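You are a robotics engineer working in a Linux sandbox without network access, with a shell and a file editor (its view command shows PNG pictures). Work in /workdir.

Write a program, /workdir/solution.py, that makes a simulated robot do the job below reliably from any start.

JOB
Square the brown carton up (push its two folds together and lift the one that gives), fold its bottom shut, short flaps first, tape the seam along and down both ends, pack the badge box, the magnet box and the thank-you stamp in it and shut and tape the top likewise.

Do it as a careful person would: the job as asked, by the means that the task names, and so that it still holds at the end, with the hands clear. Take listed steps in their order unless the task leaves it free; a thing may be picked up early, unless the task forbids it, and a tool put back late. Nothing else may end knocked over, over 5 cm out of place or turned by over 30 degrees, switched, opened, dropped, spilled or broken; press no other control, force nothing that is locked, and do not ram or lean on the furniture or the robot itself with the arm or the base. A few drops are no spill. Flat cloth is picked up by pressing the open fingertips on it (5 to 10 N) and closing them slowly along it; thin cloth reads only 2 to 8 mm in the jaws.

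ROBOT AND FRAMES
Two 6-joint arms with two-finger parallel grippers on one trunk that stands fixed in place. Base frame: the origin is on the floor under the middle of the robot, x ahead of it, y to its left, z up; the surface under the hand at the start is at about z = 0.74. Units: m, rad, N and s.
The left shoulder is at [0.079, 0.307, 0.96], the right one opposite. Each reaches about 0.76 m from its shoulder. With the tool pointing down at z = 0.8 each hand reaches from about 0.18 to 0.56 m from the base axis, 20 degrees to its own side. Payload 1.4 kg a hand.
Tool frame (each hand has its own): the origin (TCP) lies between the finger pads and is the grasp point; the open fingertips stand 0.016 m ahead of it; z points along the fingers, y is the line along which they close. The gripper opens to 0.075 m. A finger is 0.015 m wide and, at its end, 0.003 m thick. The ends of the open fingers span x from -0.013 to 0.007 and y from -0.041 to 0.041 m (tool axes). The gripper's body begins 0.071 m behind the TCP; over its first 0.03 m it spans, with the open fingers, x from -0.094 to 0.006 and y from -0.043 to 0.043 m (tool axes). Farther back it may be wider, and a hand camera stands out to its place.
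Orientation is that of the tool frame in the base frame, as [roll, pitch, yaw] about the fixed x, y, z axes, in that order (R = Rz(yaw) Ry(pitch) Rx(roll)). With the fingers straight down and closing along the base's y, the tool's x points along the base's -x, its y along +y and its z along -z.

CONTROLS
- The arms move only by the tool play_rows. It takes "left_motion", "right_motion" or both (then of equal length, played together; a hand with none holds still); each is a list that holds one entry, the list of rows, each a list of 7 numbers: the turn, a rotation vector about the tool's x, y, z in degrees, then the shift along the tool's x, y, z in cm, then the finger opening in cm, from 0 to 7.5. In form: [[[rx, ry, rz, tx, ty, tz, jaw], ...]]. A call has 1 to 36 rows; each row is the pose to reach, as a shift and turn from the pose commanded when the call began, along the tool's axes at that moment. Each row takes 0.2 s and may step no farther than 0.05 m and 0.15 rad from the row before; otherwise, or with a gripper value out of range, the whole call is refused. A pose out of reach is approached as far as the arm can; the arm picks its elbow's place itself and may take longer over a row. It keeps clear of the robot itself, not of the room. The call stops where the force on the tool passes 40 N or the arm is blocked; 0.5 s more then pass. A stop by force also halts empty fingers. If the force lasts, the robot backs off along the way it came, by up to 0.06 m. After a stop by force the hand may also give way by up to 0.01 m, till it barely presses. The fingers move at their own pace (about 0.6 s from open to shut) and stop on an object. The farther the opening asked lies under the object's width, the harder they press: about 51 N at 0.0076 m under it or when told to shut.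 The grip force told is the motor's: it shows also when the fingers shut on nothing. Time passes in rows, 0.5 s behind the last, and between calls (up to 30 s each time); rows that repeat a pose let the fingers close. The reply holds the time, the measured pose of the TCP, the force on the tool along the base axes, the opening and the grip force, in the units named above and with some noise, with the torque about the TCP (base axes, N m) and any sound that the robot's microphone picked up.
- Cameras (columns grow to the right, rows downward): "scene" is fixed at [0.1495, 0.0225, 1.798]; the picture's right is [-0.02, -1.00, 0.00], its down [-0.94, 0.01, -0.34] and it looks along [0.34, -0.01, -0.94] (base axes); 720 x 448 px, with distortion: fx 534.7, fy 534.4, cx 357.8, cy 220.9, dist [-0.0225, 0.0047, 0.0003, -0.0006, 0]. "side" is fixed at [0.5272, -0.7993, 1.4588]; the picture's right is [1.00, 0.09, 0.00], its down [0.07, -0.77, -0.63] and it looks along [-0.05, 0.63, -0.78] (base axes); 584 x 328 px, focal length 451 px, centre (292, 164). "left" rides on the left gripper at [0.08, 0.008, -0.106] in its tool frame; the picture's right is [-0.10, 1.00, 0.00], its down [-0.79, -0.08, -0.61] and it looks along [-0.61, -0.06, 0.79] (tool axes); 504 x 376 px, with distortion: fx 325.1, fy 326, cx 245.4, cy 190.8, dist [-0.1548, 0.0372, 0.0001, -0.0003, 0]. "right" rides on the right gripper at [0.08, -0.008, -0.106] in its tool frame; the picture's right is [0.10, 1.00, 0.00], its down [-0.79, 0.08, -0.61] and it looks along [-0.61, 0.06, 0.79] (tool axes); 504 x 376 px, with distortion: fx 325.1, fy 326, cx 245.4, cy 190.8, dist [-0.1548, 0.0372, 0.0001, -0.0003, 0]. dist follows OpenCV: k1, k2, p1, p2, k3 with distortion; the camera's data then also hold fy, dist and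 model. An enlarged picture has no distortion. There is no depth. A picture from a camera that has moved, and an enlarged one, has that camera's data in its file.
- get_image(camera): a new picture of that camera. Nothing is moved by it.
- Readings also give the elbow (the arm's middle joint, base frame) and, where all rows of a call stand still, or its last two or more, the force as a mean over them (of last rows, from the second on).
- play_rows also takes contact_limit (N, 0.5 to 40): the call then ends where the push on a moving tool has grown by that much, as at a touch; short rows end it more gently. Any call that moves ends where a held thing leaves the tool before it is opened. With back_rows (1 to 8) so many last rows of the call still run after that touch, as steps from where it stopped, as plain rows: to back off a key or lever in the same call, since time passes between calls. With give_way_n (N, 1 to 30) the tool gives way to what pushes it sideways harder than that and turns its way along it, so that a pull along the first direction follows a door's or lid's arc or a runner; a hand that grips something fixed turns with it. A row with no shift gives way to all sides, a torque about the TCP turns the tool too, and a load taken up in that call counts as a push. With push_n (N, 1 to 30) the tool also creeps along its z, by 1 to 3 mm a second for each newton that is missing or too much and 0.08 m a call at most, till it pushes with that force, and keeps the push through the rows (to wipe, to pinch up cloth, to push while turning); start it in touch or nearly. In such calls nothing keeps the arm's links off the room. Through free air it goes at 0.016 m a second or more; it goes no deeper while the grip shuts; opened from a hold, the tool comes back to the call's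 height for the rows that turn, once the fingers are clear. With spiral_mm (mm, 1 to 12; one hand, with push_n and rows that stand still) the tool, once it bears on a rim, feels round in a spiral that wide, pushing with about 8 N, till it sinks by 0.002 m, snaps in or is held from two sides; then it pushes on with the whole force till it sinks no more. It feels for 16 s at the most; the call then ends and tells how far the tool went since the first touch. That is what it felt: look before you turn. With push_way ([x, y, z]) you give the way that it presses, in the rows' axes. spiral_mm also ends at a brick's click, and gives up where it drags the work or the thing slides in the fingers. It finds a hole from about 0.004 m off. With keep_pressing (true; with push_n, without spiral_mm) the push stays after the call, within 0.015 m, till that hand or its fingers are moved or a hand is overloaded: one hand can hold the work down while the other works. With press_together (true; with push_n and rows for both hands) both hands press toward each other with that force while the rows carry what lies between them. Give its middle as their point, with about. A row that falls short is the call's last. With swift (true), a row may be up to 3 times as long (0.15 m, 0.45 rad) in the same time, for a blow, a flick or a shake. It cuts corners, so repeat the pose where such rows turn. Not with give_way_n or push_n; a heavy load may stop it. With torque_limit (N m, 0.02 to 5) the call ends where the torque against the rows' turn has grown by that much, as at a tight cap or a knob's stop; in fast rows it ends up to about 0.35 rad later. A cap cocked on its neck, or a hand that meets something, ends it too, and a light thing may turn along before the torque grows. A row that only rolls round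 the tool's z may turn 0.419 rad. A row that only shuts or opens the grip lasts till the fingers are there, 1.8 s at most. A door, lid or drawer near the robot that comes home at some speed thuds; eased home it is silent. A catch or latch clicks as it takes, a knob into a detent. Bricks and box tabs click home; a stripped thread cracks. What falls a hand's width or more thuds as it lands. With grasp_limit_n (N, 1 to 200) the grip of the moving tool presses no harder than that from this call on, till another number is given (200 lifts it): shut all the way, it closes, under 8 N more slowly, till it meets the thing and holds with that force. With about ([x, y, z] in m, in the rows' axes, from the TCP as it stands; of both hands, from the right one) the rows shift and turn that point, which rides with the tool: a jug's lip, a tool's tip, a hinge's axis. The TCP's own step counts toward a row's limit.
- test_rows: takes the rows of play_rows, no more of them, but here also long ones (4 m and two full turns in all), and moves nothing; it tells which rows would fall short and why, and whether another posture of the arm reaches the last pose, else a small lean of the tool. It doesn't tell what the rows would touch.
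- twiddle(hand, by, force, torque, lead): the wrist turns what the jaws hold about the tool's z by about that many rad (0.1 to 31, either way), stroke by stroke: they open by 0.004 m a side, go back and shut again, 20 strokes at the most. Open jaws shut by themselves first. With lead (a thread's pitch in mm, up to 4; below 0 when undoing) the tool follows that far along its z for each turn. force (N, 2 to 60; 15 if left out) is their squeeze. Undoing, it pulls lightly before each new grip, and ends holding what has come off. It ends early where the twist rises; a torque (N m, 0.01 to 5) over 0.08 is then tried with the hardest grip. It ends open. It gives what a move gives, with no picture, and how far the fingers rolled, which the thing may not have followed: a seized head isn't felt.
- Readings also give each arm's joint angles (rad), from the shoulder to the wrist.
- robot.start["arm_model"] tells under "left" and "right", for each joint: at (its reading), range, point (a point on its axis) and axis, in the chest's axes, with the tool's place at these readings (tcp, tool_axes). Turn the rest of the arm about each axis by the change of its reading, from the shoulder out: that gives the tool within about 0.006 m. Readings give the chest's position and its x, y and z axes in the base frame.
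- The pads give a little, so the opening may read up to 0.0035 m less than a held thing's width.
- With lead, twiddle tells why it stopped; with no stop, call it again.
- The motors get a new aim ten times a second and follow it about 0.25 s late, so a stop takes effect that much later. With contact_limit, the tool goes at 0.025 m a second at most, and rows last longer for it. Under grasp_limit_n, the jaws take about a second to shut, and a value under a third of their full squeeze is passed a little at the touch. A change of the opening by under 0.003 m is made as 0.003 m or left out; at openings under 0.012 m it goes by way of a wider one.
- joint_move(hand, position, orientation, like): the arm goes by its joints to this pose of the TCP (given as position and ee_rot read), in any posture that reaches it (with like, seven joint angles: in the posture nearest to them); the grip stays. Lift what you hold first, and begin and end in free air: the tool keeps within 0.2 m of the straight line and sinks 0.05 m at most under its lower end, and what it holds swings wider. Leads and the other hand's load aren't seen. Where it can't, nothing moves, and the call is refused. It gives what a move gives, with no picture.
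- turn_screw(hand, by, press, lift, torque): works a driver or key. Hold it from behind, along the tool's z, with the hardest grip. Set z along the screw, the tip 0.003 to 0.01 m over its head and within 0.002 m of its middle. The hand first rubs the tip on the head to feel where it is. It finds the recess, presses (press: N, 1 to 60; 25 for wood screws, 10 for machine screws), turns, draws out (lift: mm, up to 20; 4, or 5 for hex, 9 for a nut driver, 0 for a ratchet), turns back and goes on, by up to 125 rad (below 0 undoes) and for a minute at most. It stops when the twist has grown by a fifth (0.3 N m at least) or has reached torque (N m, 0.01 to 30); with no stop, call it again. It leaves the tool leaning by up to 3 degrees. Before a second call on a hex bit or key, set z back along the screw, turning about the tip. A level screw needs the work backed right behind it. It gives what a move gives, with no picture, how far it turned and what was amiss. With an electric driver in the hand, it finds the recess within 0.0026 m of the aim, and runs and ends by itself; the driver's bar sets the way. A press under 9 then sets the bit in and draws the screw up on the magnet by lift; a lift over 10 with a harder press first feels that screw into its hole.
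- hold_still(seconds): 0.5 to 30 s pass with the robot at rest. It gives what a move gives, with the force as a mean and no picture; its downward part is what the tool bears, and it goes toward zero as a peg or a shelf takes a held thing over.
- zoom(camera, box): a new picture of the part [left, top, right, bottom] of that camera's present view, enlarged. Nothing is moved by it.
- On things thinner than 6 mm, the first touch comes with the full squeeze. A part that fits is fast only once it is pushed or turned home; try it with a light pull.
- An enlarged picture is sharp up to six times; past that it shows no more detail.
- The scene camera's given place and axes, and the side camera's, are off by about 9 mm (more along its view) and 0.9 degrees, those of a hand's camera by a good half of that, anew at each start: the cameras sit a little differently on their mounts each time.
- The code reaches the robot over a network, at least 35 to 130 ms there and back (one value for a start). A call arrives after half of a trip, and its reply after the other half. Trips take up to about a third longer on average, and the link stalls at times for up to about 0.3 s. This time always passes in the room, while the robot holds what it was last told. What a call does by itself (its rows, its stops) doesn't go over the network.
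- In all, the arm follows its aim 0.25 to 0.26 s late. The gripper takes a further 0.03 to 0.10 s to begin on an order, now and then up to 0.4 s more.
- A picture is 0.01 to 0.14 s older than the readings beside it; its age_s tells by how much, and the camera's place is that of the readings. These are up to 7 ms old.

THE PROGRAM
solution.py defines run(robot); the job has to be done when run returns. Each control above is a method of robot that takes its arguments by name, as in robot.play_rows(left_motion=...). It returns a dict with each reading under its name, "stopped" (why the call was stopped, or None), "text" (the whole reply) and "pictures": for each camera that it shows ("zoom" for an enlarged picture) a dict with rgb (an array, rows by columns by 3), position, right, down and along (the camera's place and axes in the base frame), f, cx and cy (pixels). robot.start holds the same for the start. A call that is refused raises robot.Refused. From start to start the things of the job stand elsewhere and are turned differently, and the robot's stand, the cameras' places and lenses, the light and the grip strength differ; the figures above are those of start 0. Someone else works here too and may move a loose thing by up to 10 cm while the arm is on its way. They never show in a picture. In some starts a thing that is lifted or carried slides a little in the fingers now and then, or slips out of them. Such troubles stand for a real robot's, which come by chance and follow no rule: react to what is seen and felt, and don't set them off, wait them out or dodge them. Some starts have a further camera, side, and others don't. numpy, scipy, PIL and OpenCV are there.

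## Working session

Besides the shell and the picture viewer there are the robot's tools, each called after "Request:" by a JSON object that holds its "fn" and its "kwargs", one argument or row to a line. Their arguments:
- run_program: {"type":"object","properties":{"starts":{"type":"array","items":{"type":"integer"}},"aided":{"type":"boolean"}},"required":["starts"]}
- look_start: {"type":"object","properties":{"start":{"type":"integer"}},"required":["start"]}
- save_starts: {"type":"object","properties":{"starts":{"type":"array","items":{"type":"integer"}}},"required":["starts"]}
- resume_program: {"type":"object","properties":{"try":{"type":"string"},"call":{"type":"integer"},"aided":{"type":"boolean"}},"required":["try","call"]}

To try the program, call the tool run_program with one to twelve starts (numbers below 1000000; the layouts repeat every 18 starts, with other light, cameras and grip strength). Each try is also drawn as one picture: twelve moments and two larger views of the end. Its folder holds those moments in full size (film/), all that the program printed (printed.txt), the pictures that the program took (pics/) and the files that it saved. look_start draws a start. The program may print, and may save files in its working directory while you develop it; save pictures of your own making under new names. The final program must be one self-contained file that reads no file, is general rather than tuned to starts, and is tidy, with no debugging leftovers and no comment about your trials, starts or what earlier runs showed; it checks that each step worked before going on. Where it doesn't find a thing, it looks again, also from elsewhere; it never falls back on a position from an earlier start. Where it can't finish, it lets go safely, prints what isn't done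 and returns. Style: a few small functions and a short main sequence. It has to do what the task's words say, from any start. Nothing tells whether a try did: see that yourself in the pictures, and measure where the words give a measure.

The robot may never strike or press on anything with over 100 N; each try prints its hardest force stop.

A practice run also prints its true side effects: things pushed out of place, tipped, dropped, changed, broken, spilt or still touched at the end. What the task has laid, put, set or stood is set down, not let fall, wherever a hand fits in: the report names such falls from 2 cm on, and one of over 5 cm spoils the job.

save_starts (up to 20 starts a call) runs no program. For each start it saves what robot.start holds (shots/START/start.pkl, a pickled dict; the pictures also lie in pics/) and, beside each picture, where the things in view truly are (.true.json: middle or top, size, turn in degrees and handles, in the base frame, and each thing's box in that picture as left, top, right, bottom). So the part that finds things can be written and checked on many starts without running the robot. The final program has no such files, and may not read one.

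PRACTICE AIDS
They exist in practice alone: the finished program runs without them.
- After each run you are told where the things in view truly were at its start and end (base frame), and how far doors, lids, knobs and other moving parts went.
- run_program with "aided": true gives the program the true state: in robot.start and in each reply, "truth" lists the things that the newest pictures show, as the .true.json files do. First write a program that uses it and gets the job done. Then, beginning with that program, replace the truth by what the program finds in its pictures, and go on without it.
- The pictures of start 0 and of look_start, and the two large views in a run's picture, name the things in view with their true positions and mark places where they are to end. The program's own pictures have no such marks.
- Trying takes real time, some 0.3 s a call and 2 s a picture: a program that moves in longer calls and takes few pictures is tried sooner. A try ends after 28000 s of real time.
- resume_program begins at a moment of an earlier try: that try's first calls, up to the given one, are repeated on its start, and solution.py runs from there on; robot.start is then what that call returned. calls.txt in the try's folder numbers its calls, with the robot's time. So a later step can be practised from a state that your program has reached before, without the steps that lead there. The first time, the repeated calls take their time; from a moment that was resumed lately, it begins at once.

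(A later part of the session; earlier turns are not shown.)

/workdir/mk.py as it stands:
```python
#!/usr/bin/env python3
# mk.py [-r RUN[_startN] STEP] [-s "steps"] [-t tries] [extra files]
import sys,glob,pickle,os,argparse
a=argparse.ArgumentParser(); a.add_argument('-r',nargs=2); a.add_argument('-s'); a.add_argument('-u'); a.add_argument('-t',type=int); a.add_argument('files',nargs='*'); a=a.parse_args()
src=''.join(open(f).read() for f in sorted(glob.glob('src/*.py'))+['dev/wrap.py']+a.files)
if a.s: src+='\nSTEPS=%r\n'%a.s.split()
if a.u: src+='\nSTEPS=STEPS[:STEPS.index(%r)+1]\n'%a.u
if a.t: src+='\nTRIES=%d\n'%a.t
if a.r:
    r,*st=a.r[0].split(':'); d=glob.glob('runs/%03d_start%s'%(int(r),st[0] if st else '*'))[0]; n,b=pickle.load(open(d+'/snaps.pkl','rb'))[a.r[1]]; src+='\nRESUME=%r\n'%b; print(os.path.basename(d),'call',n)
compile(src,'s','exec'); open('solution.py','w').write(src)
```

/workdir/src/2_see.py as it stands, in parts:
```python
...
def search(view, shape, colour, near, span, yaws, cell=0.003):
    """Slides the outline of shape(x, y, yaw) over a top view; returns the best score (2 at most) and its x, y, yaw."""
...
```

View /workdir/v/m.png

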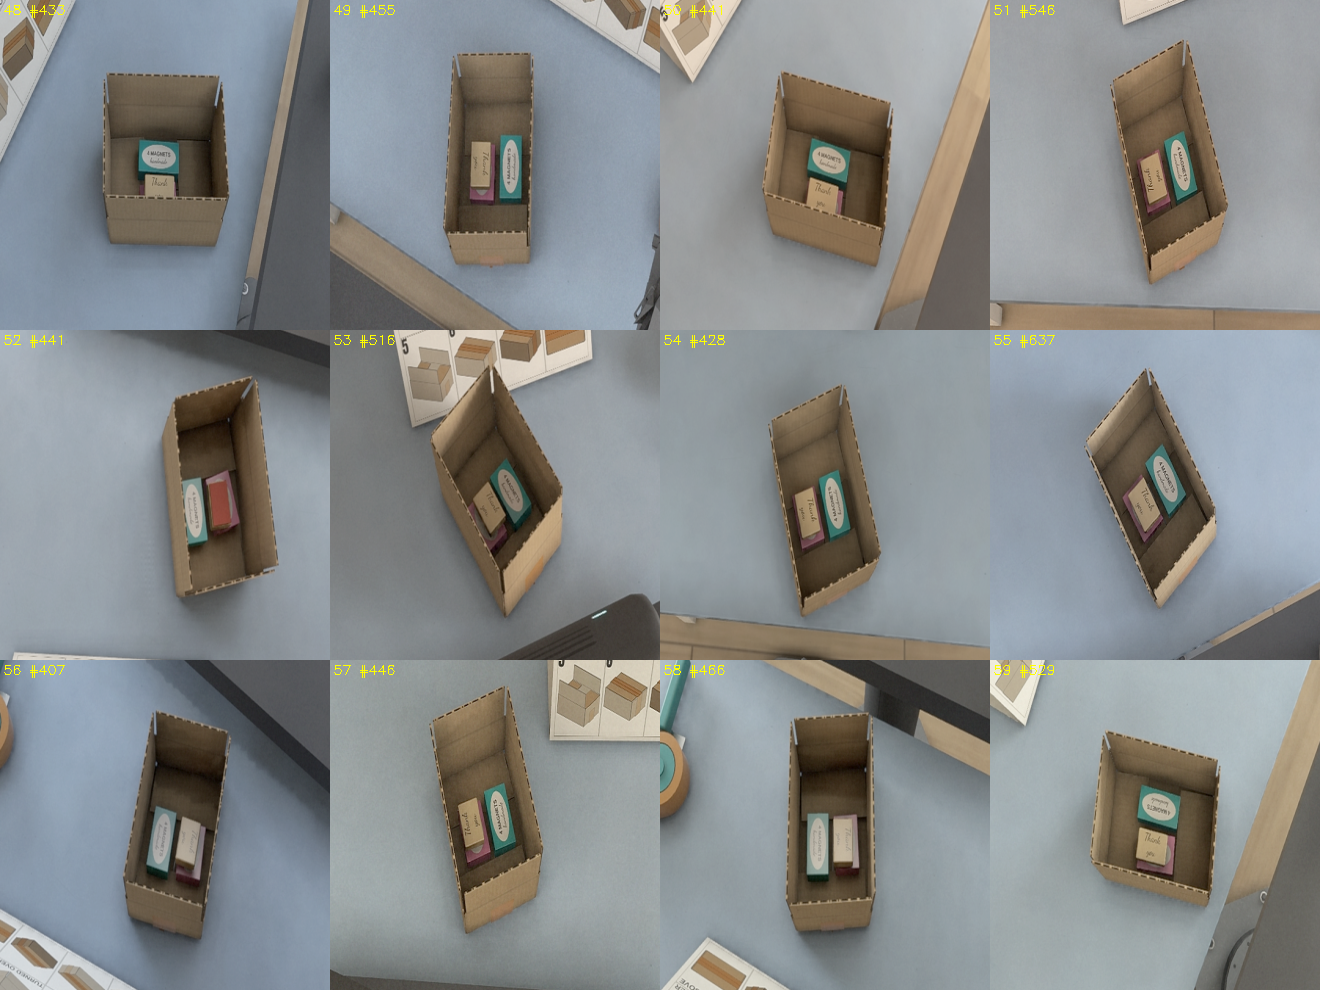

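```bash
cd /workdir && cp -r src /tmp/src_114 && ./mk.py && cat tl.sh l.sh st.sh
```

```text
# tape log: tl.sh RUN START [step]
d=runs/$(printf %03d $1)_start$2; sed -n "/== ${3:-tape}/,\$p" $d/log.txt | awk '/ roll \|/{h=""; if(match($0,/heard.*/)) h=substr($0,RSTART+6); if(match($0,/stopped.*/)) h=h substr($0,RSTART); match($0,/C\[.*T[-0-9\/?]*/); c=substr($0,RSTART,RLENGTH); sub(/ el.* az/," ",c); sub(/ W.*/,"",c); if(c==lc) c=""; else lc=c; n=$1; next} /^  gun/{sub(/in hand.*roller true/,"T"); sub(/read /,"R"); sub(/  gun /,""); sub(/\[[^]]*\] T/,"T"); print n,$0,c,h; next} /pic |rest|put_back|let_go|withdraw|back_off|reach_for|__init|lay_tape/{next} {print}' | sed 's/ el-*[0-9]*//; s/ W[0-9]* B/ B/; s/ T[-0-9\/?]*$//' | cut -c1-170
n=$(ls runs | cut -d_ -f1 | sort -n | tail -1)
for d in runs/${n}_*; do if [ $d/log.txt -nt solution.py ]; then echo $d; grep -v "${2:-^zzz}" $d/log.txt | tail -${1:-80} | cut -c1-210; else echo "old $d"; fi; done
# status of the runs of the last batch: st.sh [first run number]
for d in runs/*; do n=$(basename $d | cut -d_ -f1); if [ $((10#$n)) -ge ${1} ] && [ -f $d/log.txt ]; then echo "$(basename $d): $(grep -E "TROUBLE|FAILED|CRASH|== end|bare|Error" $d/log.txt | sed 's/  TROUBLE/T/; s/ el.* az/ az/' | cut -c1-150 | tr '\n' ';')"; fi; done
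```

Request:
{"fn": "run_program", "kwargs": {
  "starts": [51,55,59],
  "aided": true
}}

```text
start 51: the program ran to its end; ended at 626 s after 412 calls; force stops 0; side effects: none; picture: runs/115_start51/film.png
truly, at the start (base frame, m): brown carton middle [0.33, -0.055, 0.742], turned -84.0 degrees; badge box middle [0.413, 0.148, 0.755], turned 78.0 degrees; brown carton inside top [0.286, -0.06, 0.818], turned -84.0 degrees; magnet box middle [0.611, 0.204, 0.757], turned 142.0 degrees; thank-you stamp middle [0.498, 0.107, 0.752], turned 74.0 degrees; brown carton back wall middle [0.346, -0.204, 0.751], turned to 178.0 degrees (shut 90.0, open 0.0); brown carton back top flap middle [0.435, -0.194, 0.751], turned to 0.0 degrees (shut 90.0, open 0.0); brown carton right wall middle [0.35, -0.239, 0.744], turned to 2.0 degrees (shut 90.0, open 0.0); brown carton back bottom flap middle [0.258, -0.214, 0.751], turned to 0.0 degrees (shut 90.0, open 0.0); brown carton right top flap middle [0.435, -0.23, 0.744], turned to -0.0 degrees (shut 90.0, open 0.0); brown carton right bottom flap middle [0.266, -0.248, 0.744], turned to -0.0 degrees (shut 90.0, open 0.0); brown carton left wall middle [0.326, -0.02, 0.748], turned to 2.0 degrees (shut 90.0, open 0.0); brown carton front top flap middle [0.418, -0.045, 0.742], turned to 0.0 degrees (shut 90.0, open 0.0); brown carton front bottom flap middle [0.242, -0.065, 0.742], turned to 0.0 degrees (shut 90.0, open 0.0); brown carton left top flap middle [0.411, -0.011, 0.748], turned to 0.0 degrees (shut 90.0, open 0.0); brown carton left bottom flap middle [0.242, -0.029, 0.748], turned to 0.0 degrees (shut 90.0, open 0.0)
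truly, at the end (base frame, m): brown carton middle [0.387, -0.023, 0.866], turned -124.0 degrees; badge box middle [0.278, 0.325, 0.755], turned 39.0 degrees; brown carton inside top [0.451, -0.066, 0.911], turned -124.0 degrees; magnet box middle [0.486, 0.328, 0.757], turned -180.0 degrees; thank-you stamp middle [0.379, 0.326, 0.752], turned 0.0 degrees; brown carton right wall middle [0.386, -0.162, 0.866], turned to 87.4 degrees (shut 90.0, open 0.0); brown carton right bottom flap middle [0.408, -0.131, 0.906], turned to 101.5 degrees (shut 90.0, open 0.0); teal tape gun middle [0.442, -0.466, 0.769], turned -12.0 degrees; brown carton right top flap middle [0.386, -0.161, 0.782], turned to -0.0 degrees (shut 90.0, open 0.0); brown carton back bottom flap middle [0.479, -0.093, 0.917], turned to 90.6 degrees (shut 90.0, open 0.0); brown carton front bottom flap middle [0.419, -0.044, 0.917], turned to 90.5 degrees (shut 90.0, open 0.0); brown carton back wall middle [0.511, -0.114, 0.866], turned to 92.6 degrees (shut 90.0, open 0.0)
truly, parts that move: brown carton back wall turns from 90 (shut) to 0 (open) degrees: 178 at the start, 45 to 178 on the way, 92.6 at the end; brown carton back top flap turns from 90 (shut) to 0 (open) degrees: 0 at the start, -3.2 to 4 on the way, 0.7 at the end; brown carton right wall turns from 90 (shut) to 0 (open) degrees: 2 at the start, 2 to 135 on the way, 87.4 at the end; brown carton back bottom flap turns from 90 (shut) to 0 (open) degrees: 0 at the start, -22.4 to 90.7 on the way, 90.6 at the end; brown carton right top flap turns from 90 (shut) to 0 (open) degrees: -0 at the start, -0 to -0 on the way, -0 at the end; brown carton right bottom flap turns from 90 (shut) to 0 (open) degrees: -0 at the start, -0 to 172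 on the way, 101.5 at the end; brown carton left wall turns from 90 (shut) to 0 (open) degrees: 2 at the start, 2 to 135 on the way, 87.4 at the end; brown carton front top flap turns from 90 (shut) to 0 (open) degrees: 0 at the start, -0.5 to 3.9 on the way, 0 at the end
tape: the roller does not bear on the carton
tape: stopped in row 15 (right hand): the arm was blocked; the commanded pose is now the measured one
tape: stopped in row 15 (right hand): the arm was blocked; the commanded pose is now the measured one
tape: the roller does not bear on the carton

start 55: the program ran to its end; ended at 951 s after 609 calls; force stops 0; side effects: none; picture: runs/115_start55/film.png
truly, at the start (base frame, m): brown carton middle [0.357, -0.127, 0.742], turned -89.0 degrees; badge box middle [0.262, 0.081, 0.755], turned 151.0 degrees; brown carton inside top [0.312, -0.127, 0.818], turned -89.0 degrees; magnet box middle [0.373, 0.115, 0.757], turned -135.0 degrees; thank-you stamp middle [0.578, -0.041, 0.752], turned -154.0 degrees; brown carton left bottom flap middle [0.271, -0.092, 0.748], turned to 0.0 degrees (shut 90.0, open 0.0); brown carton front bottom flap middle [0.268, -0.128, 0.742], turned to 0.0 degrees (shut 90.0, open 0.0); brown carton left wall middle [0.356, -0.092, 0.748], turned to 2.0 degrees (shut 90.0, open 0.0); brown carton back bottom flap middle [0.269, -0.277, 0.751], turned to 0.0 degrees (shut 90.0, open 0.0); brown carton back wall middle [0.358, -0.277, 0.751], turned to 178.0 degrees (shut 90.0, open 0.0); brown carton left top flap middle [0.441, -0.091, 0.748], turned to 0.0 degrees (shut 90.0, open 0.0); brown carton front top flap middle [0.445, -0.126, 0.742], turned to 0.0 degrees (shut 90.0, open 0.0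); brown carton right wall middle [0.358, -0.312, 0.744], turned to 2.0 degrees (shut 90.0, open 0.0); brown carton back top flap middle [0.447, -0.276, 0.751], turned to 0.0 degrees (shut 90.0, open 0.0)
truly, at the end (base frame, m): brown carton middle [0.354, 0.024, 0.792], turned 19.0 degrees; badge box middle [0.382, -0.016, 0.761], turned -159.0 degrees; brown carton inside top [0.379, -0.049, 0.748], turned 19.0 degrees; magnet box middle [0.403, -0.074, 0.763], turned -161.0 degrees; thank-you stamp middle [0.382, -0.022, 0.788], turned -161.0 degrees; brown carton left top flap middle [0.311, -0.07, 0.836], turned to 94.7 degrees (shut 90.0, open 0.0); brown carton back top flap middle [0.397, -0.083, 0.843], turned to 90.4 degrees (shut 90.0, open 0.0); brown carton back wall middle [0.409, -0.119, 0.792], turned to 92.5 degrees (shut 90.0, open 0.0); brown carton left wall middle [0.276, -0.083, 0.792], turned to 87.4 degrees (shut 90.0, open 0.0); teal tape gun middle [0.481, -0.604, 0.769], turned 21.0 degrees; brown carton front top flap middle [0.366, -0.012, 0.843], turned to 90.4 degrees (shut 90.0, open 0.0); brown carton left bottom flap middle [0.311, -0.07, 0.746], turned to 90.3 degrees (shut 90.0, open 0.0)
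truly, parts that move: brown carton left bottom flap turns from 90 (shut) to 0 (open) degrees: 0 at the start, 0 to 164.6 on the way, 90.3 at the end; brown carton front bottom flap turns from 90 (shut) to 0 (open) degrees: 0 at the start, -1.4 to 90.4 on the way, 90 at the end; brown carton left wall turns from 90 (shut) to 0 (open) degrees: 2 at the start, 2 to 135 on the way, 87.4 at the end; brown carton back bottom flap turns from 90 (shut) to 0 (open) degrees: 0 at the start, -23.8 to 90.5 on the way, 90 at the end; brown carton back wall turns from 90 (shut) to 0 (open) degrees: 178 at the start, 45 to 178 on the way, 92.5 at the end; brown carton left top flap turns from 90 (shut) to 0 (open) degrees: 0 at the start, 0 to 166.7 on the way, 94.7 at the end; brown carton front top flap turns from 90 (shut) to 0 (open) degrees: 0 at the start, -0.7 to 90.4 on the way, 90.4 at the end; brown carton right wall turns from 90 (shut) to 0 (open) degrees: 2 at the start, 2 to 135 on the way, 87.5 at the end
tape: the roller does not bear on the carton

start 59: the program ran to its end; ended at 461 s after 286 calls; force stops 0; side effects: none; picture: runs/115_start59/film.png
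truly, at the start (base frame, m): badge box middle [0.568, 0.063, 0.755], turned -179.0 degrees; brown carton inside top [0.39, -0.209, 0.818], turned -117.0 degrees; magnet box middle [0.428, 0.013, 0.757], turned 23.0 degrees; thank-you stamp middle [0.595, -0.097, 0.752], turned -149.0 degrees; brown carton back bottom flap middle [0.283, -0.323, 0.751], turned to 0.0 degrees (shut 90.0, open 0.0); brown carton back wall middle [0.362, -0.363, 0.751], turned to 178.0 degrees (shut 90.0, open 0.0); brown carton right wall middle [0.346, -0.395, 0.744], turned to 2.0 degrees (shut 90.0, open 0.0); brown carton front bottom flap middle [0.35, -0.189, 0.742], turned to 0.0 degrees (shut 90.0, open 0.0); brown carton left bottom flap middle [0.37, -0.16, 0.748], turned to 0.0 degrees (shut 90.0, open 0.0); brown carton left wall middle [0.446, -0.198, 0.748], turned to 2.0 degrees (shut 90.0, open 0.0); brown carton back top flap middle [0.441, -0.403, 0.751], turned to 0.0 degrees (shut 90.0, open 0.0); brown carton front top flap middle [0.509, -0.27, 0.742], turned to 0.0 degrees (shut 90.0, open 0.0); brown carton left top flap middle [0.521, -0.237, 0.748], turned to 0.0 degrees (shut 90.0, open 0.0)
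truly, at the end (base frame, m): brown carton middle [0.34, 0.043, 0.866], turned -162.0 degrees; badge box middle [0.397, 0.329, 0.755], turned -179.0 degrees; brown carton inside top [0.363, -0.03, 0.911], turned -162.0 degrees; magnet box middle [0.29, 0.327, 0.757], turned 1.0 degrees; thank-you stamp middle [0.509, 0.342, 0.752], turned -5.0 degrees; brown carton back bottom flap middle [0.372, -0.08, 0.944], turned to 45.7 degrees (shut 90.0, open 0.0); brown carton back wall middle [0.38, -0.106, 0.866], turned to 92.6 degrees (shut 90.0, open 0.0); brown carton right bottom flap middle [0.29, -0.056, 0.907], turned to 100.0 degrees (shut 90.0, open 0.0); brown carton right wall middle [0.254, -0.066, 0.866], turned to 87.4 degrees (shut 90.0, open 0.0); brown carton front bottom flap middle [0.348, 0.018, 0.945], turned to 43.3 degrees (shut 90.0, open 0.0); brown carton back top flap middle [0.38, -0.105, 0.778], turned to 0.2 degrees (shut 90.0, open 0.0); brown carton left bottom flap middle [0.43, -0.007, 0.91], turned to 95.1 degrees (shut 90.0, open 0.0); brown carton front top flap middle [0.34, 0.042, 0.778], turned to 1.9 degrees (shut 90.0, open 0.0)
truly, parts that move: brown carton back bottom flap turns from 90 (shut) to 0 (open) degrees: 0 at the start, -21.5 to 90.6 on the way, 45.7 at the end; brown carton back wall turns from 90 (shut) to 0 (open) degrees: 178 at the start, 45 to 178 on the way, 92.6 at the end; brown carton right wall turns from 90 (shut) to 0 (open) degrees: 2 at the start, 2 to 135 on the way, 87.4 at the end; brown carton front bottom flap turns from 90 (shut) to 0 (open) degrees: 0 at the start, -1.5 to 87.6 on the way, 43.3 at the end; brown carton left bottom flap turns from 90 (shut) to 0 (open) degrees: 0 at the start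, 0 to 162.8 on the way, 95.1 at the end; brown carton left wall turns from 90 (shut) to 0 (open) degrees: 2 at the start, 2 to 135 on the way, 87.4 at the end; brown carton back top flap turns from 90 (shut) to 0 (open) degrees: 0 at the start, -0.6 to 4.6 on the way, 0.2 at the end; brown carton front top flap turns from 90 (shut) to 0 (open) degrees: 0 at the start, -0.5 to 3.1 on the way, 1.9 at the end
clear_table: the thank-you stamp is not in the fingers
clear_table: the thank-you stamp is not in the fingers
tape: stopped in row 10 (right hand): the held thing left the tool; the commanded pose is now the measured one
tape: the tape gun is out of reach
tape: the tape gun is out of reach
tape: the tape gun is out of reach
```

```bash
cd /workdir && grep -E "cal |gauge|==" runs/115_start51/log.txt | cut -c1-330; ./tl.sh 115 51 | head -90
```

```text
== calibrate #0 0s C[338 -130 746] el0 az-84 W2 B0/0/0/0 T0/0/0/0
  cal seen 0.55 matched 0.94 z [-0.6 -0.6 -0.5 1.6 -0.0 -0.7 0.0 0.1 1.2 0.7 -0.3 0.0 2.0 -0.6 -0.9 -0.7 -0.6 0.3 -1.4 1.7 0.8 0.2 -0.6 -0.2 -0.8 0.0 0.9 -2.1 -0.5 0.1 0.0 0.3 -0.2 -0.3 0.5 0.1 -2.3 0.1 1.3 -0.4 0.0 -0.5 0.2 0.3 -0.4 0.3 -0.8 -0.0]
  gauge [-1.4 -1.8  0.6]
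== clear_table #63 51s C[337 -131 746] el0 az-83 W2 B0/0/0/0 T0/0/0/0
== square #92 101s C[337 -131 746] el0 az-83 W2 B0/0/0/0 T0/0/0/0
== stand #124 173s C[388 9 818] el0 az-88 W90 B0/0/0/0 T0/0/0/0
== fold_short_flaps #135 198s C[356 -18 866] el-90 az17 W87 B0/0/0/-5 T0/0/1/0
== fold_long_flaps #157 236s C[357 -28 866] el-90 az24 W90 B98/101/0/-5 T0/0/1/1
== tape #194 296s C[355 -24 866] el-90 az19 W87 B98/101/46/51 T0/0/1/-1
== FAILED tape
== tape #194 296s C[355 -24 866] az19 B98/101/46/51
  box [356 -24] [18 88 2 95 94 47 53] 0.93 0.98 true C[355 -24 866] az19 B98/101/46/51
  flaps [95. 95. 46. 51.]
  item tape gun [446 -472] err [-4 -3] 1
  box [356 -24] [18 88 2 95 93 48 53] 0.95 0.98 true C[355 -24 866] az19 B98/101/46/51
  flaps [95. 95. 46. 51.]
#206 313s hold_flaps |l[319 -39 1007] e[-2 -3 -1]1d F[-2 3 -3] g75 C[355 -24 866] az19 B98/101/46/51
#207 314s hold_flaps |l[317 -34 969] e[-4 2 -5]2d F[2 -4 2] g75 C[355 -24 866] az19 B98/101/46/51
#208 318s hold_flaps |l[318 -37 937] e[-2 2 -5]1d F[2 -4 6] g75 C[358 -25 866] az17 B98/101/70/76
#209 320s hold_flaps |l[315 -39 919] e[-7 2 0]2d F[-1 -1 20] g74 C[357 -24 866] az17 B98/101/90/91
#210 321s hold_flaps |l[314 -36 923] e[-11 4 3]2d F[-2 -2 18] g74 C[357 -22 866] az17 B98/101/90/91
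#211 322s hold_flaps |l[312 -38 922] e[-17 4 2]3d F[-4 -2 21] g74 C[358 -26 866] az17 B98/101/90/91
#212 324s hold_flaps |l[316 -40 921] e[-13 2 0]2d F[-1 0 18] g75 C[358 -26 866] az17 B98/101/90/91
  box [358 -26] [17 89 3 95 95 90 90] 0.77 0.98 true C[358 -26 866] az17 B98/101/90/91
#214 328s measure |l[317 -41 921] e[-12 2 0]2d F[0 1 19] g75 |r[311 -261 958] e[1 0 -2]1d F[0 0 -4] g22 C[358 -26 866] az17 B98/101/90/91
  held [ 1.   1.9 -3.6  0.3  1.1  0.4] 0.53 0.96
#217 332s far_wall |l[318 -41 921] e[-12 1 0]2d F[1 0 18] g75 |r[384 3 1141] e[-1 1 5]1d F[0 -1 -3] g22 C[358 -26 866] az17 B98/101/90/91
#218 90 13 2 T [78 3 13] R[88 -2 9] al 62 C[358 -26 866] 17 
#219 337s far_wall |l[318 -41 921] e[-11 1 0]2d F[0 0 18] g75 |r[493 26 1044] e[-5 0 8]1d F[-5 0 -5] g22 C[358 -26 866] az17 B98/101/90/91
#220 136 -64 0.0 T [125 6 -73] R[144 -2 -68] al 79 C[357 -27 866] 17 
#221 136 -64 0.0 T [128 6 -69] R[137 -1 -71] al 79  
#222 136 -64 0.0 T [128 6 -66] R[138 -2 -69] al 79  
#223 136 -64 0.0 T [127 6 -66] R[137 -2 -68] al 79  
#224 136 -64 0.0 T [126 4 -66] R[137 -2 -68] al 79  
#225 126 -64 2 T [126 4 -56] R[135 -2 -58] al 78  
#226 126 -64 5 T [126 2 -45] R[127 -3 -48] al 79  rip
#227 126 -64 5 T [127 1 -48] R[125 -4 -51] al 79  
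#228 126 -64 5 T [125 -4 -52] R[125 -9 -55] al 80  
#229 126 -64 5 T [127 -7 -54] R[126 -11 -57] al 79  
#230 126 -64 5 T [127 -9 -57] R[126 -13 -59] al 79  
#231 126 -51 5 T [126 -8 -58] R[125 -13 -59] al 79  
#232 126 -51 5 T [127 -9 -57] R[126 -13 -60] al 79  
#233 126 -51 5 T [127 -3 -54] R[126 -9 -57] al 79  
#234 126 -51 5 T [125 1 -53] R[126 -7 -56] al 80  
#235 126 -51 5 T [127 1 -51] R[126 -5 -55] al 79  
#236 126 -38 5 T [126 6 -33] R[126 -2 -37] al 76  rip
#237 126 -25 5 T [126 6 -18] R[127 -2 -22] al 72  rip
#238 126 -25 5 T [126 6 -18] R[127 -1 -22] al 72  
#239 126 -25 5 T [126 6 -18] R[125 -1 -22] al 72  
#240 126 -25 5 T [127 6 -18] R[125 -1 -22] al 71  rip
#241 126 -25 5 T [127 1 -23] R[126 -5 -27] al 72  
#242 126 -13 5 T [127 -5 -15] R[126 -11 -18] al 69  rip
#243 126 -13 5 T [127 -5 -15] R[126 -11 -17] al 69  
#244 126 -13 5 T [127 -5 -15] R[126 -11 -17] al 69  
#245 126 -13 5 T [126 -1 -13] R[126 -8 -16] al 69  
#246 129 -8 0.0 T [130 2 -2] R[130 -3 -5] al 65  
#247 129 26 0.0 T [132 3 34] R[133 -2 32] al 61  
#248 100 24 0.0 T [98 5 27] R[98 -1 25] al 62  
#249 100 13 2.5 T [96 2 13] R[96 -1 13] al 62  rip
#250 100 13 2.5 T [101 2 14] R[100 -1 13] al 61  
#251 100 13 10.0 T [101 3 14] R[102 -2 15] al 62  rip
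#252 88 13 10.0 T [94 -1 14] R[93 -4 13] al 61  rip
#253 75 13 10.0 T [80 -2 14] R[80 -5 13] al 61  
#254 382s leave_flaps |l[320 -28 934] e[-1 6 -3]2d F[0 -1 -2] g75 |r[382 -3 1106] e[3 -1 -1]1d F[3 0 6] g22 C[357 -27 866] az17 B98/102/90/91
#255 384s leave_flaps |l[339 197 998] e[3 2 -3]2d F[-2 -1 -2] g75 |r[382 -4 1106] e[3 -1 -1]1d F[3 2 5] g22 C[357 -27 866] az17 B98/102/90/91
  box [357 -27] [17 88 2 95 95 90 90] 0.89 0.97 true C[357 -27 866] az17 B98/102/90/91
#257 62 13 10.0 T [60 -3 14] R[67 -6 13] al 61  rip
#258 49 13 8.9 T [42 -2 14] R[52 -5 14] al 61  rip
#259 37 13 7.7 T [28 -2 13] R[37 -4 13] al 61  rip
#260 24 13 7.0 T [16 1 13] R[26 -3 13] al 60  rip
#261 11 13 7.0 T [3 0 14] R[13 -3 13] al 59  rip
#262 -1 13 7.0 T [-12 0 14] R[-2 -3 13] al 59  
#263 -14 13 7.0 T [-30 1 14] R[-21 0 13] al 59  rip
#264 -27 13 7.0 T [-42 0 13] R[-32 -2 13] al 59  rip
#265 -39 13 7.0 T [-52 -1 13] R[-43 -2 13] al 57  rip
#266 -52 13 7.0 T [-65 -1 13] R[-55 -3 13] al 56  
#267 -65 13 7.0 T [-76 -3 13] R[-66 -4 13] al 56  rip
#268 -77 13 7.0 T [-85 -4 14] R[-76 -5 13] al 54  
#269 -90 13 7.0 T [-102 -4 13] R[-93 -4 13] al 54  rip
  box [357 -27] [17 89 3 95 95 90 90] 0.8 0.95 true C[357 -27 866] az17 B98/102/90/91
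#271 404s hold_far_end |l[398 -19 975] e[-1 -2 -2]1d F[-2 2 -2] g75 |r[188 -70 1098] e[-2 -1 1]1d F[2 2 2] g22 C[357 -27 866] az17 B98/102/90/91
#272 406s hold_far_end |l[396 -15 941] e[-2 1 -6]1d F[3 -4 1] g75 |r[188 -70 1098] e[-2 -1 1]1d F[1 0 2] g22 C[357 -27 866] az17 B98/102/90/91
#273 407s hold_far_end |l[397 -16 925] e[-2 1 -3]1d F[2 -2 1] g75 |r[187 -71 1097] e[-2 -2 0]1d F[2 0 3] g22 C[357 -27 866] az17 B98/102/90/91
#274 408s hold_far_end |l[395 -16 919] e[-4 1 1]1d F[1 -1 12] g75 |r[187 -71 1097] e[-2 -2 0]1d F[2 0 3] g22 C[357 -27 866] az17 B98/102/90/91
#275 409s hold_far_end |l[394 -19 919] e[-4 -2 1]1d F[2 0 23] g75 |r[187 -71 1097] e[-2 -2 0]1d F[1 0 3] g22 C[357 -27 866] az17 B98/102/90/91
#276 -98 13 6 T [-131 -10 -12] R[-122 -8 -11] al 58  
#277 -98 13 6 T [-146 -16 -49] R[-138 -12 -23] al 62  
  TROUBLE tape the roller does not bear on the carton
  box [433 -27] [40 89 1 95 95 90 90] 0.92 0.98 true C[392 -53 866] az17 B98/102/90/91
  flaps [95. 95. 90. 90.]
#291 438s carry |l[336 90 924] e[-1 2 -2]1d F[0 -1 0] g0 |r[545 -141 880] e[14 2 -47]12d F[3 0 -1] g0 q[7 70 20 86 47 -43] dq[0 0 7 -19 0 0] sent[7 69 16 85 46 -44] C[434
#292 439s carry |l[336 90 924] e[0 0 0]0d F[1 0 0] g0 |r[545 -141 887] e[14 2 -40]12d F[2 1 -1] g0 q[7 69 19 87 47 -43] dq[0 -1 6 -18 0 0] sent[7 69 16 85 46 -44] C[434 -
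#293 440s carry |l[336 90 924] e[0 0 0]0d F[-1 0 0] g0 |r[546 -141 883] e[0 0 -4]0d F[1 1 0] g0 C[434 -27 866] az40 B98/102/90/91
  TROUBLE tape stopped in row 15 (right hand): the arm was blocked; the commanded pose is now the measured one
  box [433 -27] [40 89 1 95 95 90 90] 0.92 0.99 true C[434 -27 866] az40 B98/102/90/91
  flaps [95. 95. 90. 90.]
#302 455s carry |l[334 89 923] e[-2 1 -3]1d F[0 0 0] g0 |r[542 -141 882] e[10 1 -44]11d F[3 0 -1] g0 q[7 69 21 86 47 -43] dq[0 -1 9 -19 0 0] sent[7 69 16 85 46 -44] C[434
#303 456s carry |l[334 89 923] e[0 0 0]0d F[0 0 -1] g0 |r[545 -141 888] e[13 1 -38]12d F[4 0 0] g0 q[7 68 21 86 47 -43] dq[0 -2 8 -19 0 0] sent[7 69 16 85 46 -44] C[434 -
#304 457s carry |l[334 89 923] e[0 0 0]0d F[0 0 0] g0 |r[548 -141 892] e[3 0 4]1d F[2 0 1] g0 C[434 -27 866] az40 B98/102/90/91
  TROUBLE tape stopped in row 15 (right hand): the arm was blocked; the commanded pose is now the measured one
```

```bash
cd /workdir && cat > dev/uerr.py <<'EOF'
import glob,re,sys,numpy as np
rows=[]
for f in sorted(sum((glob.glob(f'runs/{r}_start*/log.txt') for r in sys.argv[1:]),[])):
    cur=None
    for l in open(f):
        if l.startswith('  held'): cur=dict(f=f.split('/')[1],held=[float(x) for x in re.findall(r'-?\d+\.?\d*',l)[:6]],g=[]); rows.append(cur)
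        elif l.startswith('  gun') and cur is not None and 'roller true' in l:
            a=l.split(); m=re.search(r'in hand \[(.*?)\] \[(.*?)\] roller true \[(.*?)\] read \[(.*?)\]',l)
            cur['g'].append((int(a[1]),int(a[2]),float(a[3]),*[np.array(m.group(i).split(),float) for i in (3,4,1,2)]))
out=[]
for r in rows:
    g=r['g']
    def e(u,z=None,last=True):
        c=[x for x in g if x[0]==u and (z is None or x[1]==z)]
        return (c[-1 if last else 0][3]-c[-1 if last else 0][4]) if c else None
    a,b,c,d=e(90,13),e(75),e(62),e(-90)
    if d is None or c is None: continue
    tn=[x[3][0] for x in g if x[0]==-98 and x[1]==13]
    w=e(-136,-17)
    out.append((a[0],b[0],c[0],d[0],min(tn) if tn else np.nan,w[0] if w is not None else np.nan,r['held'][0],r['held'][1]))
    print(r['f'],'first',a[0],'felt',b[0],'after follow',c[0],'end',d[0],'T',out[-1][4],'wall',out[-1][5],'held',r['held'][:3],'inhand',g[0][5],g[0][6]) if abs(d[0])>5 else 0
o=np.array(out); np.set_printoptions(precision=2,suppress=True); print(len(o),np.nanmean(o,0),np.nanstd(o,0))
felt=o[:,2]-o[:,1]
for k in (0,0.5,0.7,1): x=o[:,3]-k*felt; print(k,x.mean().round(1),x.std().round(1),x.min(),x.max(),'wall',np.nanmean(o[:,5]-k*felt).round(1),np.nanstd(o[:,5]-k*felt).round(1))
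EOF
python3 dev/uerr.py 105 107 109 115
```

```text
105_start20 first -3.0 felt 1.0 after follow 12.0 end 8.0 T -108.0 wall -3.0 held [-1.2, 0.5, -0.5] inhand [-6.  0.  2.] [-0.1  1.6 -0.2]
107_start27 first -6.0 felt 1.0 after follow -3.0 end -6.0 T -107.0 wall -2.0 held [-0.1, 1.4, -0.8] inhand [-6. -2. -2.] [-0.9 -0.7 -0.6]
109_start39 first -7.0 felt 2.0 after follow -6.0 end -8.0 T -108.0 wall -4.0 held [0.3, -0.0, -6.1] inhand [-3. -5. -4.] [-0.8 -0.2 -0.1]
109_start39 first -11.0 felt 2.0 after follow -5.0 end -7.0 T -109.0 wall -9.0 held [0.8, -0.6, -5.6] inhand [-4. -4. -5.] [-1.6 -0.3 -0.9]
115_start51 first -10.0 felt 0.0 after follow -7.0 end -9.0 T -146.0 wall nan held [1.0, 1.9, -3.6] inhand [-9. -8. -4.] [-0.5  0.3  0.3]
115_start51 first -11.0 felt 0.0 after follow -9.0 end -8.0 T -139.0 wall nan held [1.3, 1.9, -3.5] inhand [-9. -8. -4.] [-0.1  0.2 -0.1]
115_start55 first -12.0 felt 3.0 after follow -6.0 end -11.0 T -141.0 wall nan held [2.0, 2.7, 5.2] inhand [-6. -3. -7.] [ 0.  -0.2 -2.1]
115_start55 first -11.0 felt 1.0 after follow -7.0 end -10.0 T -112.0 wall -10.0 held [2.5, 3.2, 4.7] inhand [-6. -3. -7.] [ 0.3  0.  -1.8]
115_start55 first -9.0 felt 3.0 after follow -5.0 end -6.0 T -104.0 wall -10.0 held [3.3, 3.3, 4.8] inhand [-4. -1. -8.] [-0.1  0.1 -1.9]
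61 [  -3.87    1.95   -0.34   -1.56 -105.1    -1.41    1.9     2.19] [3.37 1.34 3.35 3.47 8.95 4.03 2.19 1.78]
0 -1.6 3.5 -11.0 8.0 wall -1.4 4.0
0.5 -0.4 2.2 -6.5 3.5 wall -0.4 3.4
0.7 0.0 2.0 -4.7 4.5 wall -0.0 3.4
1 0.7 2.0 -4.0 6.0 wall 0.6 3.5
```

```bash
cd /workdir && ./tl.sh 115 55 | grep -B9 -A3 TROUBLE | cut -c1-150; echo ------; ./tl.sh 115 51 | tail -22 | cut -c1-150
```

```text
#250 -90 13 7.0 T [-103 -4 14] R[-92 -3 13] al 55  
  box [356 -32] [16 88 2 95 95 90 90] 0.74 0.92 true C[356 -30 866] az16 B94/95/90/90
#252 381s hold_far_end |l[397 -22 974] e[0 1 -4]1d F[-3 3 -2] g75 |r[185 -67 1095] e[-2 -1 0]0d F[2 0 2] g22 C[356 -30 866] az16 B94/95/90/90
#253 382s hold_far_end |l[399 -22 945] e[1 1 -3]0d F[4 -3 1] g75 |r[185 -67 1095] e[-2 -1 0]0d F[2 0 4] g22 C[356 -30 866] az16 B94/95/90/90
#254 384s hold_far_end |l[399 -22 926] e[2 0 -3]0d F[2 -3 0] g75 |r[185 -67 1095] e[-2 -1 0]0d F[1 0 2] g22 C[356 -30 866] az16 B94/95/90/90
#255 385s hold_far_end |l[394 -19 917] e[-3 3 -1]2d F[1 0 6] g75 |r[185 -67 1095] e[-2 -1 0]0d F[1 0 3] g22 C[356 -30 866] az16 B94/95/90/90
#256 386s hold_far_end |l[392 -20 914] e[-6 2 -4]2d F[1 1 23] g74 |r[185 -67 1095] e[-3 -1 0]0d F[1 0 3] g22 C[356 -31 866] az16 B94/95/90/90
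#257 -98 13 6 T [-129 -11 -11] R[-119 -11 -12] al 59 C[356 -32 866] 16 
#258 -98 13 6 T [-141 -15 -43] R[-131 -14 -19] al 62  
  TROUBLE tape the roller does not bear on the carton
  box [357 -34] [16 88 0 95 95 90 90] 0.92 0.93 true C[356 -32 866] az16 B94/95/90/90
  flaps [95. 95. 90. 90.]
#273 416s views_around |r[314 -206 1013] e[-2 -1 -3]1d F[1 0 1] g75 C[356 -32 866] az16 B94/95/90/90
------
#381 37 13 7.7 T [28 0 14] R[36 -3 13] al 61  rip
#382 24 13 7.0 T [12 1 13] R[23 -2 13] al 61  rip
#383 11 13 7.0 T [3 1 14] R[13 -2 13] al 59  
#384 -1 13 7.0 T [-10 0 13] R[-1 -3 13] al 59  rip
#385 -14 13 7.0 T [-28 0 13] R[-17 -2 13] al 59  rip
#386 -27 13 7.0 T [-40 1 14] R[-30 -1 13] al 58  rip
#387 -39 13 7.0 T [-51 1 13] R[-42 -2 13] al 57  
#388 -52 13 7.0 T [-63 1 14] R[-54 -1 13] al 55  rip
#389 -65 13 7.0 T [-76 0 13] R[-66 -2 13] al 55  rip
#390 -77 13 7.0 T [-87 -1 13] R[-77 -2 13] al 54  
#391 -90 13 7.0 T [-98 -2 14] R[-90 -3 13] al 53  rip
  box [362 -29] [17 89 4 95 95 90 90] 0.75 0.94 true C[361 -29 866] az17 B98/102/90/91
#393 596s hold_far_end |l[400 -22 975] e[-4 -2 -2]1d F[-2 3 -2] g75 |r[193 -72 1095] e[-2 0 0]1d F[1 0 2] g22 C[361 -29 866] az17 B98/102/90/91
#394 597s hold_far_end |l[399 -19 942] e[-4 0 -5]1d F[3 -3 0] g75 |r[193 -72 1095] e[-2 0 0]1d F[2 1 3] g22 C[361 -29 866] az17 B98/102/90/91
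#395 598s hold_far_end |l[400 -19 924] e[-3 0 -5]1d F[2 -2 1] g75 |r[193 -72 1095] e[-2 0 0]1d F[1 0 3] g22 C[361 -29 866] az17 B98/102/90/91
#396 599s hold_far_end |l[398 -19 919] e[-5 0 1]1d F[0 0 10] g75 |r[193 -73 1095] e[-2 -1 0]1d F[2 0 3] g22 C[361 -30 866] az17 B98/102/90/91
#397 601s hold_far_end |l[398 -22 919] e[-5 -3 1]1d F[1 -1 22] g75 |r[193 -73 1095] e[-2 -1 0]1d F[2 2 2] g22 C[361 -30 866] az17 B98/102/90/91
#398 -98 13 6 T [-112 -2 13] R[-102 -2 13] al 52 C[361 -30 866] 17 
#399 -98 13 6 T [-127 -15 -9] R[-117 -13 -8] al 57  
#400 -98 13 6 T [-139 -19 -43] R[-132 -15 -20] al 60  
  TROUBLE tape the roller does not bear on the carton
== FAILED tape
```

```bash
cd /workdir && sed -n '/== clear_table/,/== square/p' runs/115_start59/log.txt | grep -v "pic " | sed 's/ C\[.*T[-0-9\/?]*//' | cut -c1-170 | tail -52; echo ------; sed -n '/== tape/,$p' runs/115_start59/log.txt | grep -v "pic "| sed 's/ C\[.*T[-0-9\/?]*//' | cut -c1-330 | grep -vE "views_around|rest" | head -40
```

```text
#71 67s set_aside |l[271 325 760] e[-8 0 4]2d F[0 0 9] g44
#72 68s let_go |l[275 326 753] e[-5 1 -3]1d F[0 0 1] g75
#73 70s set_aside |l[285 326 836] e[4 1 0]2d F[-1 -1 -2] g75
#74 73s reach_for |l[509 56 836] e[-1 0 1]0d F[-4 3 -1] g75
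  item badge box [552 60] err [-10 -5] 0
#76 74s reach_for |l[557 60 785] e[0 0 0]0d F[-5 2 0] g75
#77 76s reach_for |l[557 59 752] e[0 0 2]0d F[1 -1 2] g75
#78 79s take |l[555 61 746] e[-3 1 -3]0d F[-2 1 2] g49
#79 82s set_aside |l[380 327 793] e[-5 2 -4]2d F[2 0 -1] g49
#80 84s set_aside |l[380 327 751] e[-5 2 -1]1d F[-2 0 4] g49
#81 86s let_go |l[383 327 749] e[-3 2 -3]0d F[0 0 2] g75
#82 87s set_aside |l[394 326 835] e[8 1 3]2d F[0 0 -1] g75
#83 90s reach_for |l[535 -31 800] e[-3 2 -3]1d F[-3 2 1] g75
  item thank-you stamp [574 -91] err [-14 5] -1
#85 92s reach_for |l[582 -99 798] e[0 1 3]1d F[-4 3 1] g75
#86 93s reach_for |l[582 -100 793] e[0 1 -1]0d F[-3 4 0] g75
#87 94s reach_for |l[582 -100 755] e[0 1 -4]1d F[0 1 0] g75
#88 101s take |l[583 -108 760] e[1 -7 0]1d F[1 0 3] g1
  TROUBLE clear_table the thank-you stamp is not in the fingers
#89 102s let_go |l[583 -107 759] e[1 -7 0]1d F[-1 0 1] g11
#90 103s let_go |l[583 -107 759] e[1 -6 0]1d F[-1 0 1] g11
#91 104s withdraw |l[582 -109 759] e[-1 -2 -1]0d F[-2 2 2] g11
#92 106s withdraw |l[569 -94 784] e[-3 1 -8]0d F[2 -4 -1] g11
#93 108s withdraw |l[574 -96 976] e[2 0 -7]1d F[-3 1 -1] g11
#94 110s back_off
#95 110s back_off
#97 116s reach_for |l[559 -20 803] e[-3 1 1]1d F[-3 1 1] g75
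  item thank-you stamp [602 -75] err [-9 9] 5
#99 118s reach_for |l[612 -81 799] e[1 2 5]1d F[-4 3 1] g75
#100 119s reach_for |l[612 -84 793] e[0 0 -1]0d F[-4 3 0] g75
#101 120s reach_for |l[615 -90 768] e[3 -7 9]2d F[-2 1 2] g75
#102 126s take |l[614 -88 761] e[2 -5 2]1d F[-1 0 1] g0
  TROUBLE clear_table the thank-you stamp is not in the fingers
#103 128s let_go |l[614 -88 761] e[2 -5 2]1d F[-2 1 2] g10
#104 129s let_go |l[614 -88 761] e[2 -5 2]1d F[-1 1 3] g10
#105 130s withdraw |l[615 -89 761] e[1 -1 0]0d F[-2 2 2] g10
#106 132s withdraw |l[602 -75 786] e[0 3 -7]0d F[3 -3 -1] g10
#107 134s withdraw |l[606 -77 990] e[4 1 7]1d F[-4 3 -2] g10
#108 136s back_off
#109 136s back_off
#111 142s reach_for |l[557 -22 799] e[-4 -2 -3]1d F[-2 2 0] g75
  item thank-you stamp [603 -76] err [-8 8] 6
#113 144s reach_for |l[613 -85 798] e[0 -1 4]1d F[-4 4 1] g75
#114 145s reach_for |l[615 -82 796] e[2 1 2]1d F[-4 3 1] g75
#115 146s reach_for |l[608 -82 788] e[-4 1 -6]1d F[0 0 1] g75
#116 147s reach_for |l[608 -82 749] e[-5 1 -10]1d F[0 1 1] g75
#117 149s take |l[608 -83 750] e[-4 1 -9]1d F[-2 2 2] g62
#118 154s set_aside |l[511 337 801] e[13 0 -5]3d F[-5 2 0] g62
#119 156s set_aside |l[497 339 761] e[0 2 -1]1d F[0 -1 1] g62
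#120 157s let_go |l[497 339 760] e[0 2 -1]1d F[0 0 1] g75
#121 159s set_aside |l[542 333 825] e[42 -4 -15]11d F[4 -1 0] g75 q[9 65 41 85 138 102] dq[0 1 -2 -11 0 0] sent[9 62 42 88 137 103]
== square #121 159s
------
== tape #219 356s
  box [353 -30] [17 87 2 95 95 46 47] 0.8 0.94 true
  flaps [95. 95. 44. 45.]
#222 361s reach_for |r[450 -689 831] e[-14 16 -6]2d F[-2 2 0] g75 q[-52 72 22 75 57 -66] dq[0 -5 11 -3 0 0] sent[-52 74 18 76 56 -67]
  item tape gun [548 -664] err [3 -4] 1
#224 363s reach_for |r[500 -677 790] e[-15 17 -1]0d F[-2 1 1] g75
#225 364s reach_for |r[500 -682 791] e[-15 13 0]1d F[0 0 1] g75
#226 365s reach_for |r[484 -663 746] e[-30 30 -44]5d F[2 -3 1] g75 q[-48 78 27 62 58 -61] dq[0 -4 16 -8 0 0] sent[-47 79 25 64 59 -61]
#227 367s reach_for |r[503 -685 739] e[-12 10 -17]2d F[-3 2 2] g75 q[-48 81 25 56 58 -61] dq[0 -5 14 -10 0 0] sent[-47 83 25 54 59 -61]
#228 368s __init__ |r[504 -685 739] e[-11 9 -17]2d F[1 -4 8] g22 q[-48 81 25 56 58 -61] dq[0 -5 14 -11 0 1] sent[-47 83 25 54 59 -61]
#229 371s __init__ |r[507 -678 940] e[-3 19 49]12d F[2 -2 0] g0 q[-47 59 26 66 55 -62] dq[0 -13 15 -14 -2 0] sent[-48 57 25 68 54 -62] stopped:stopped in row 10 (right hand): the held thing left the tool; the commanded pose is now the measured one
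#230 372s __init__ |r[507 -678 939] e[-3 20 48]12d F[0 -1 -1] g0 q[-47 59 26 67 55 -62] dq[1 -13 15 -14 -2 0] sent[-48 57 25 68 54 -62]
#231 373s __init__ |r[514 -677 948] e[7 0 9]3d F[1 -1 -1] g0
  TROUBLE tape stopped in row 10 (right hand): the held thing left the tool; the commanded pose is now the measured one
#232 374s let_go |r[516 -677 950] e[9 0 10]3d F[1 -1 -1] g0
#233 375s let_go |r[518 -678 953] e[10 0 13]4d F[-1 0 -1] g10
#234 377s withdraw |r[523 -681 965] e[5 -3 12]2d F[2 -4 0] g10
#235 378s withdraw |r[504 -677 971] e[0 3 -16]1d F[1 -1 0] g10 q[-48 59 20 72 52 -64] dq[0 -3 9 -6 0 0] sent[-49 60 18 74 51 -65]
#236 379s withdraw |r[504 -677 970] e[0 3 -17]1d F[1 -1 0] g10 q[-48 59 20 72 52 -64] dq[0 -3 9 -6 0 0] sent[-49 60 18 74 51 -65]
#237 380s back_off |r[504 -677 970] e[0 3 -17]1d F[2 -1 0] g10 q[-48 59 20 72 52 -64] dq[0 -3 9 -6 0 0] sent[-49 60 18 74 51 -65]
#238 382s back_off
  box [353 -30] [17 87 2 95 95 46 47] 0.8 0.93 true
  flaps [95. 95. 44. 46.]
  fallen (0, 0) [ 521.415 -716.115   30.025] [2.69 2.14 2.16 2.63 1.64] {'name': 'teal tape gun', 'centre': [0.531, -0.723, 0.769], 'size': [0.307, 0.125, 0.058], 'yaw': 29.0, 'tilt': 0, 'foot_top_z': [0.74, 0.798], 'handles': [[0.458, -0.784, 0.769]]}
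  TROUBLE tape the tape gun is out of reach
#251 405s let_go
#252 406s let_go
#253 407s back_off
#254 408s back_off
  box [353 -30] [17 87 2 95 95 46 47] 0.8 0.93 true
  flaps [95. 95. 44. 46.]
  fallen (0, 0) [ 516.944 -721.311   28.763] [2.72 2.15 2.16 2.6  1.65] {'name': 'teal tape gun', 'centre': [0.531, -0.723, 0.769], 'size': [0.307, 0.125, 0.058], 'yaw': 29.0, 'tilt': 0, 'foot_top_z': [0.74, 0.798], 'handles': [[0.458, -0.784, 0.769]]}
  TROUBLE tape the tape gun is out of reach
#267 431s let_go
#268 433s let_go
#269 433s back_off
#270 434s back_off
  box [353 -30] [17 87 2 95 95 46 47] 0.79 0.92 true
  flaps [95. 95. 44. 46.]
  fallen (0, 0) [ 516.657 -721.221   28.886] [2.69 2.16 2.26 2.61 1.64] {'name': 'teal tape gun', 'centre': [0.531, -0.723, 0.769], 'size': [0.307, 0.125, 0.058], 'yaw': 29.0, 'tilt': 0, 'foot_top_z': [0.74, 0.798], 'handles': [[0.458, -0.784, 0.769]]}
```

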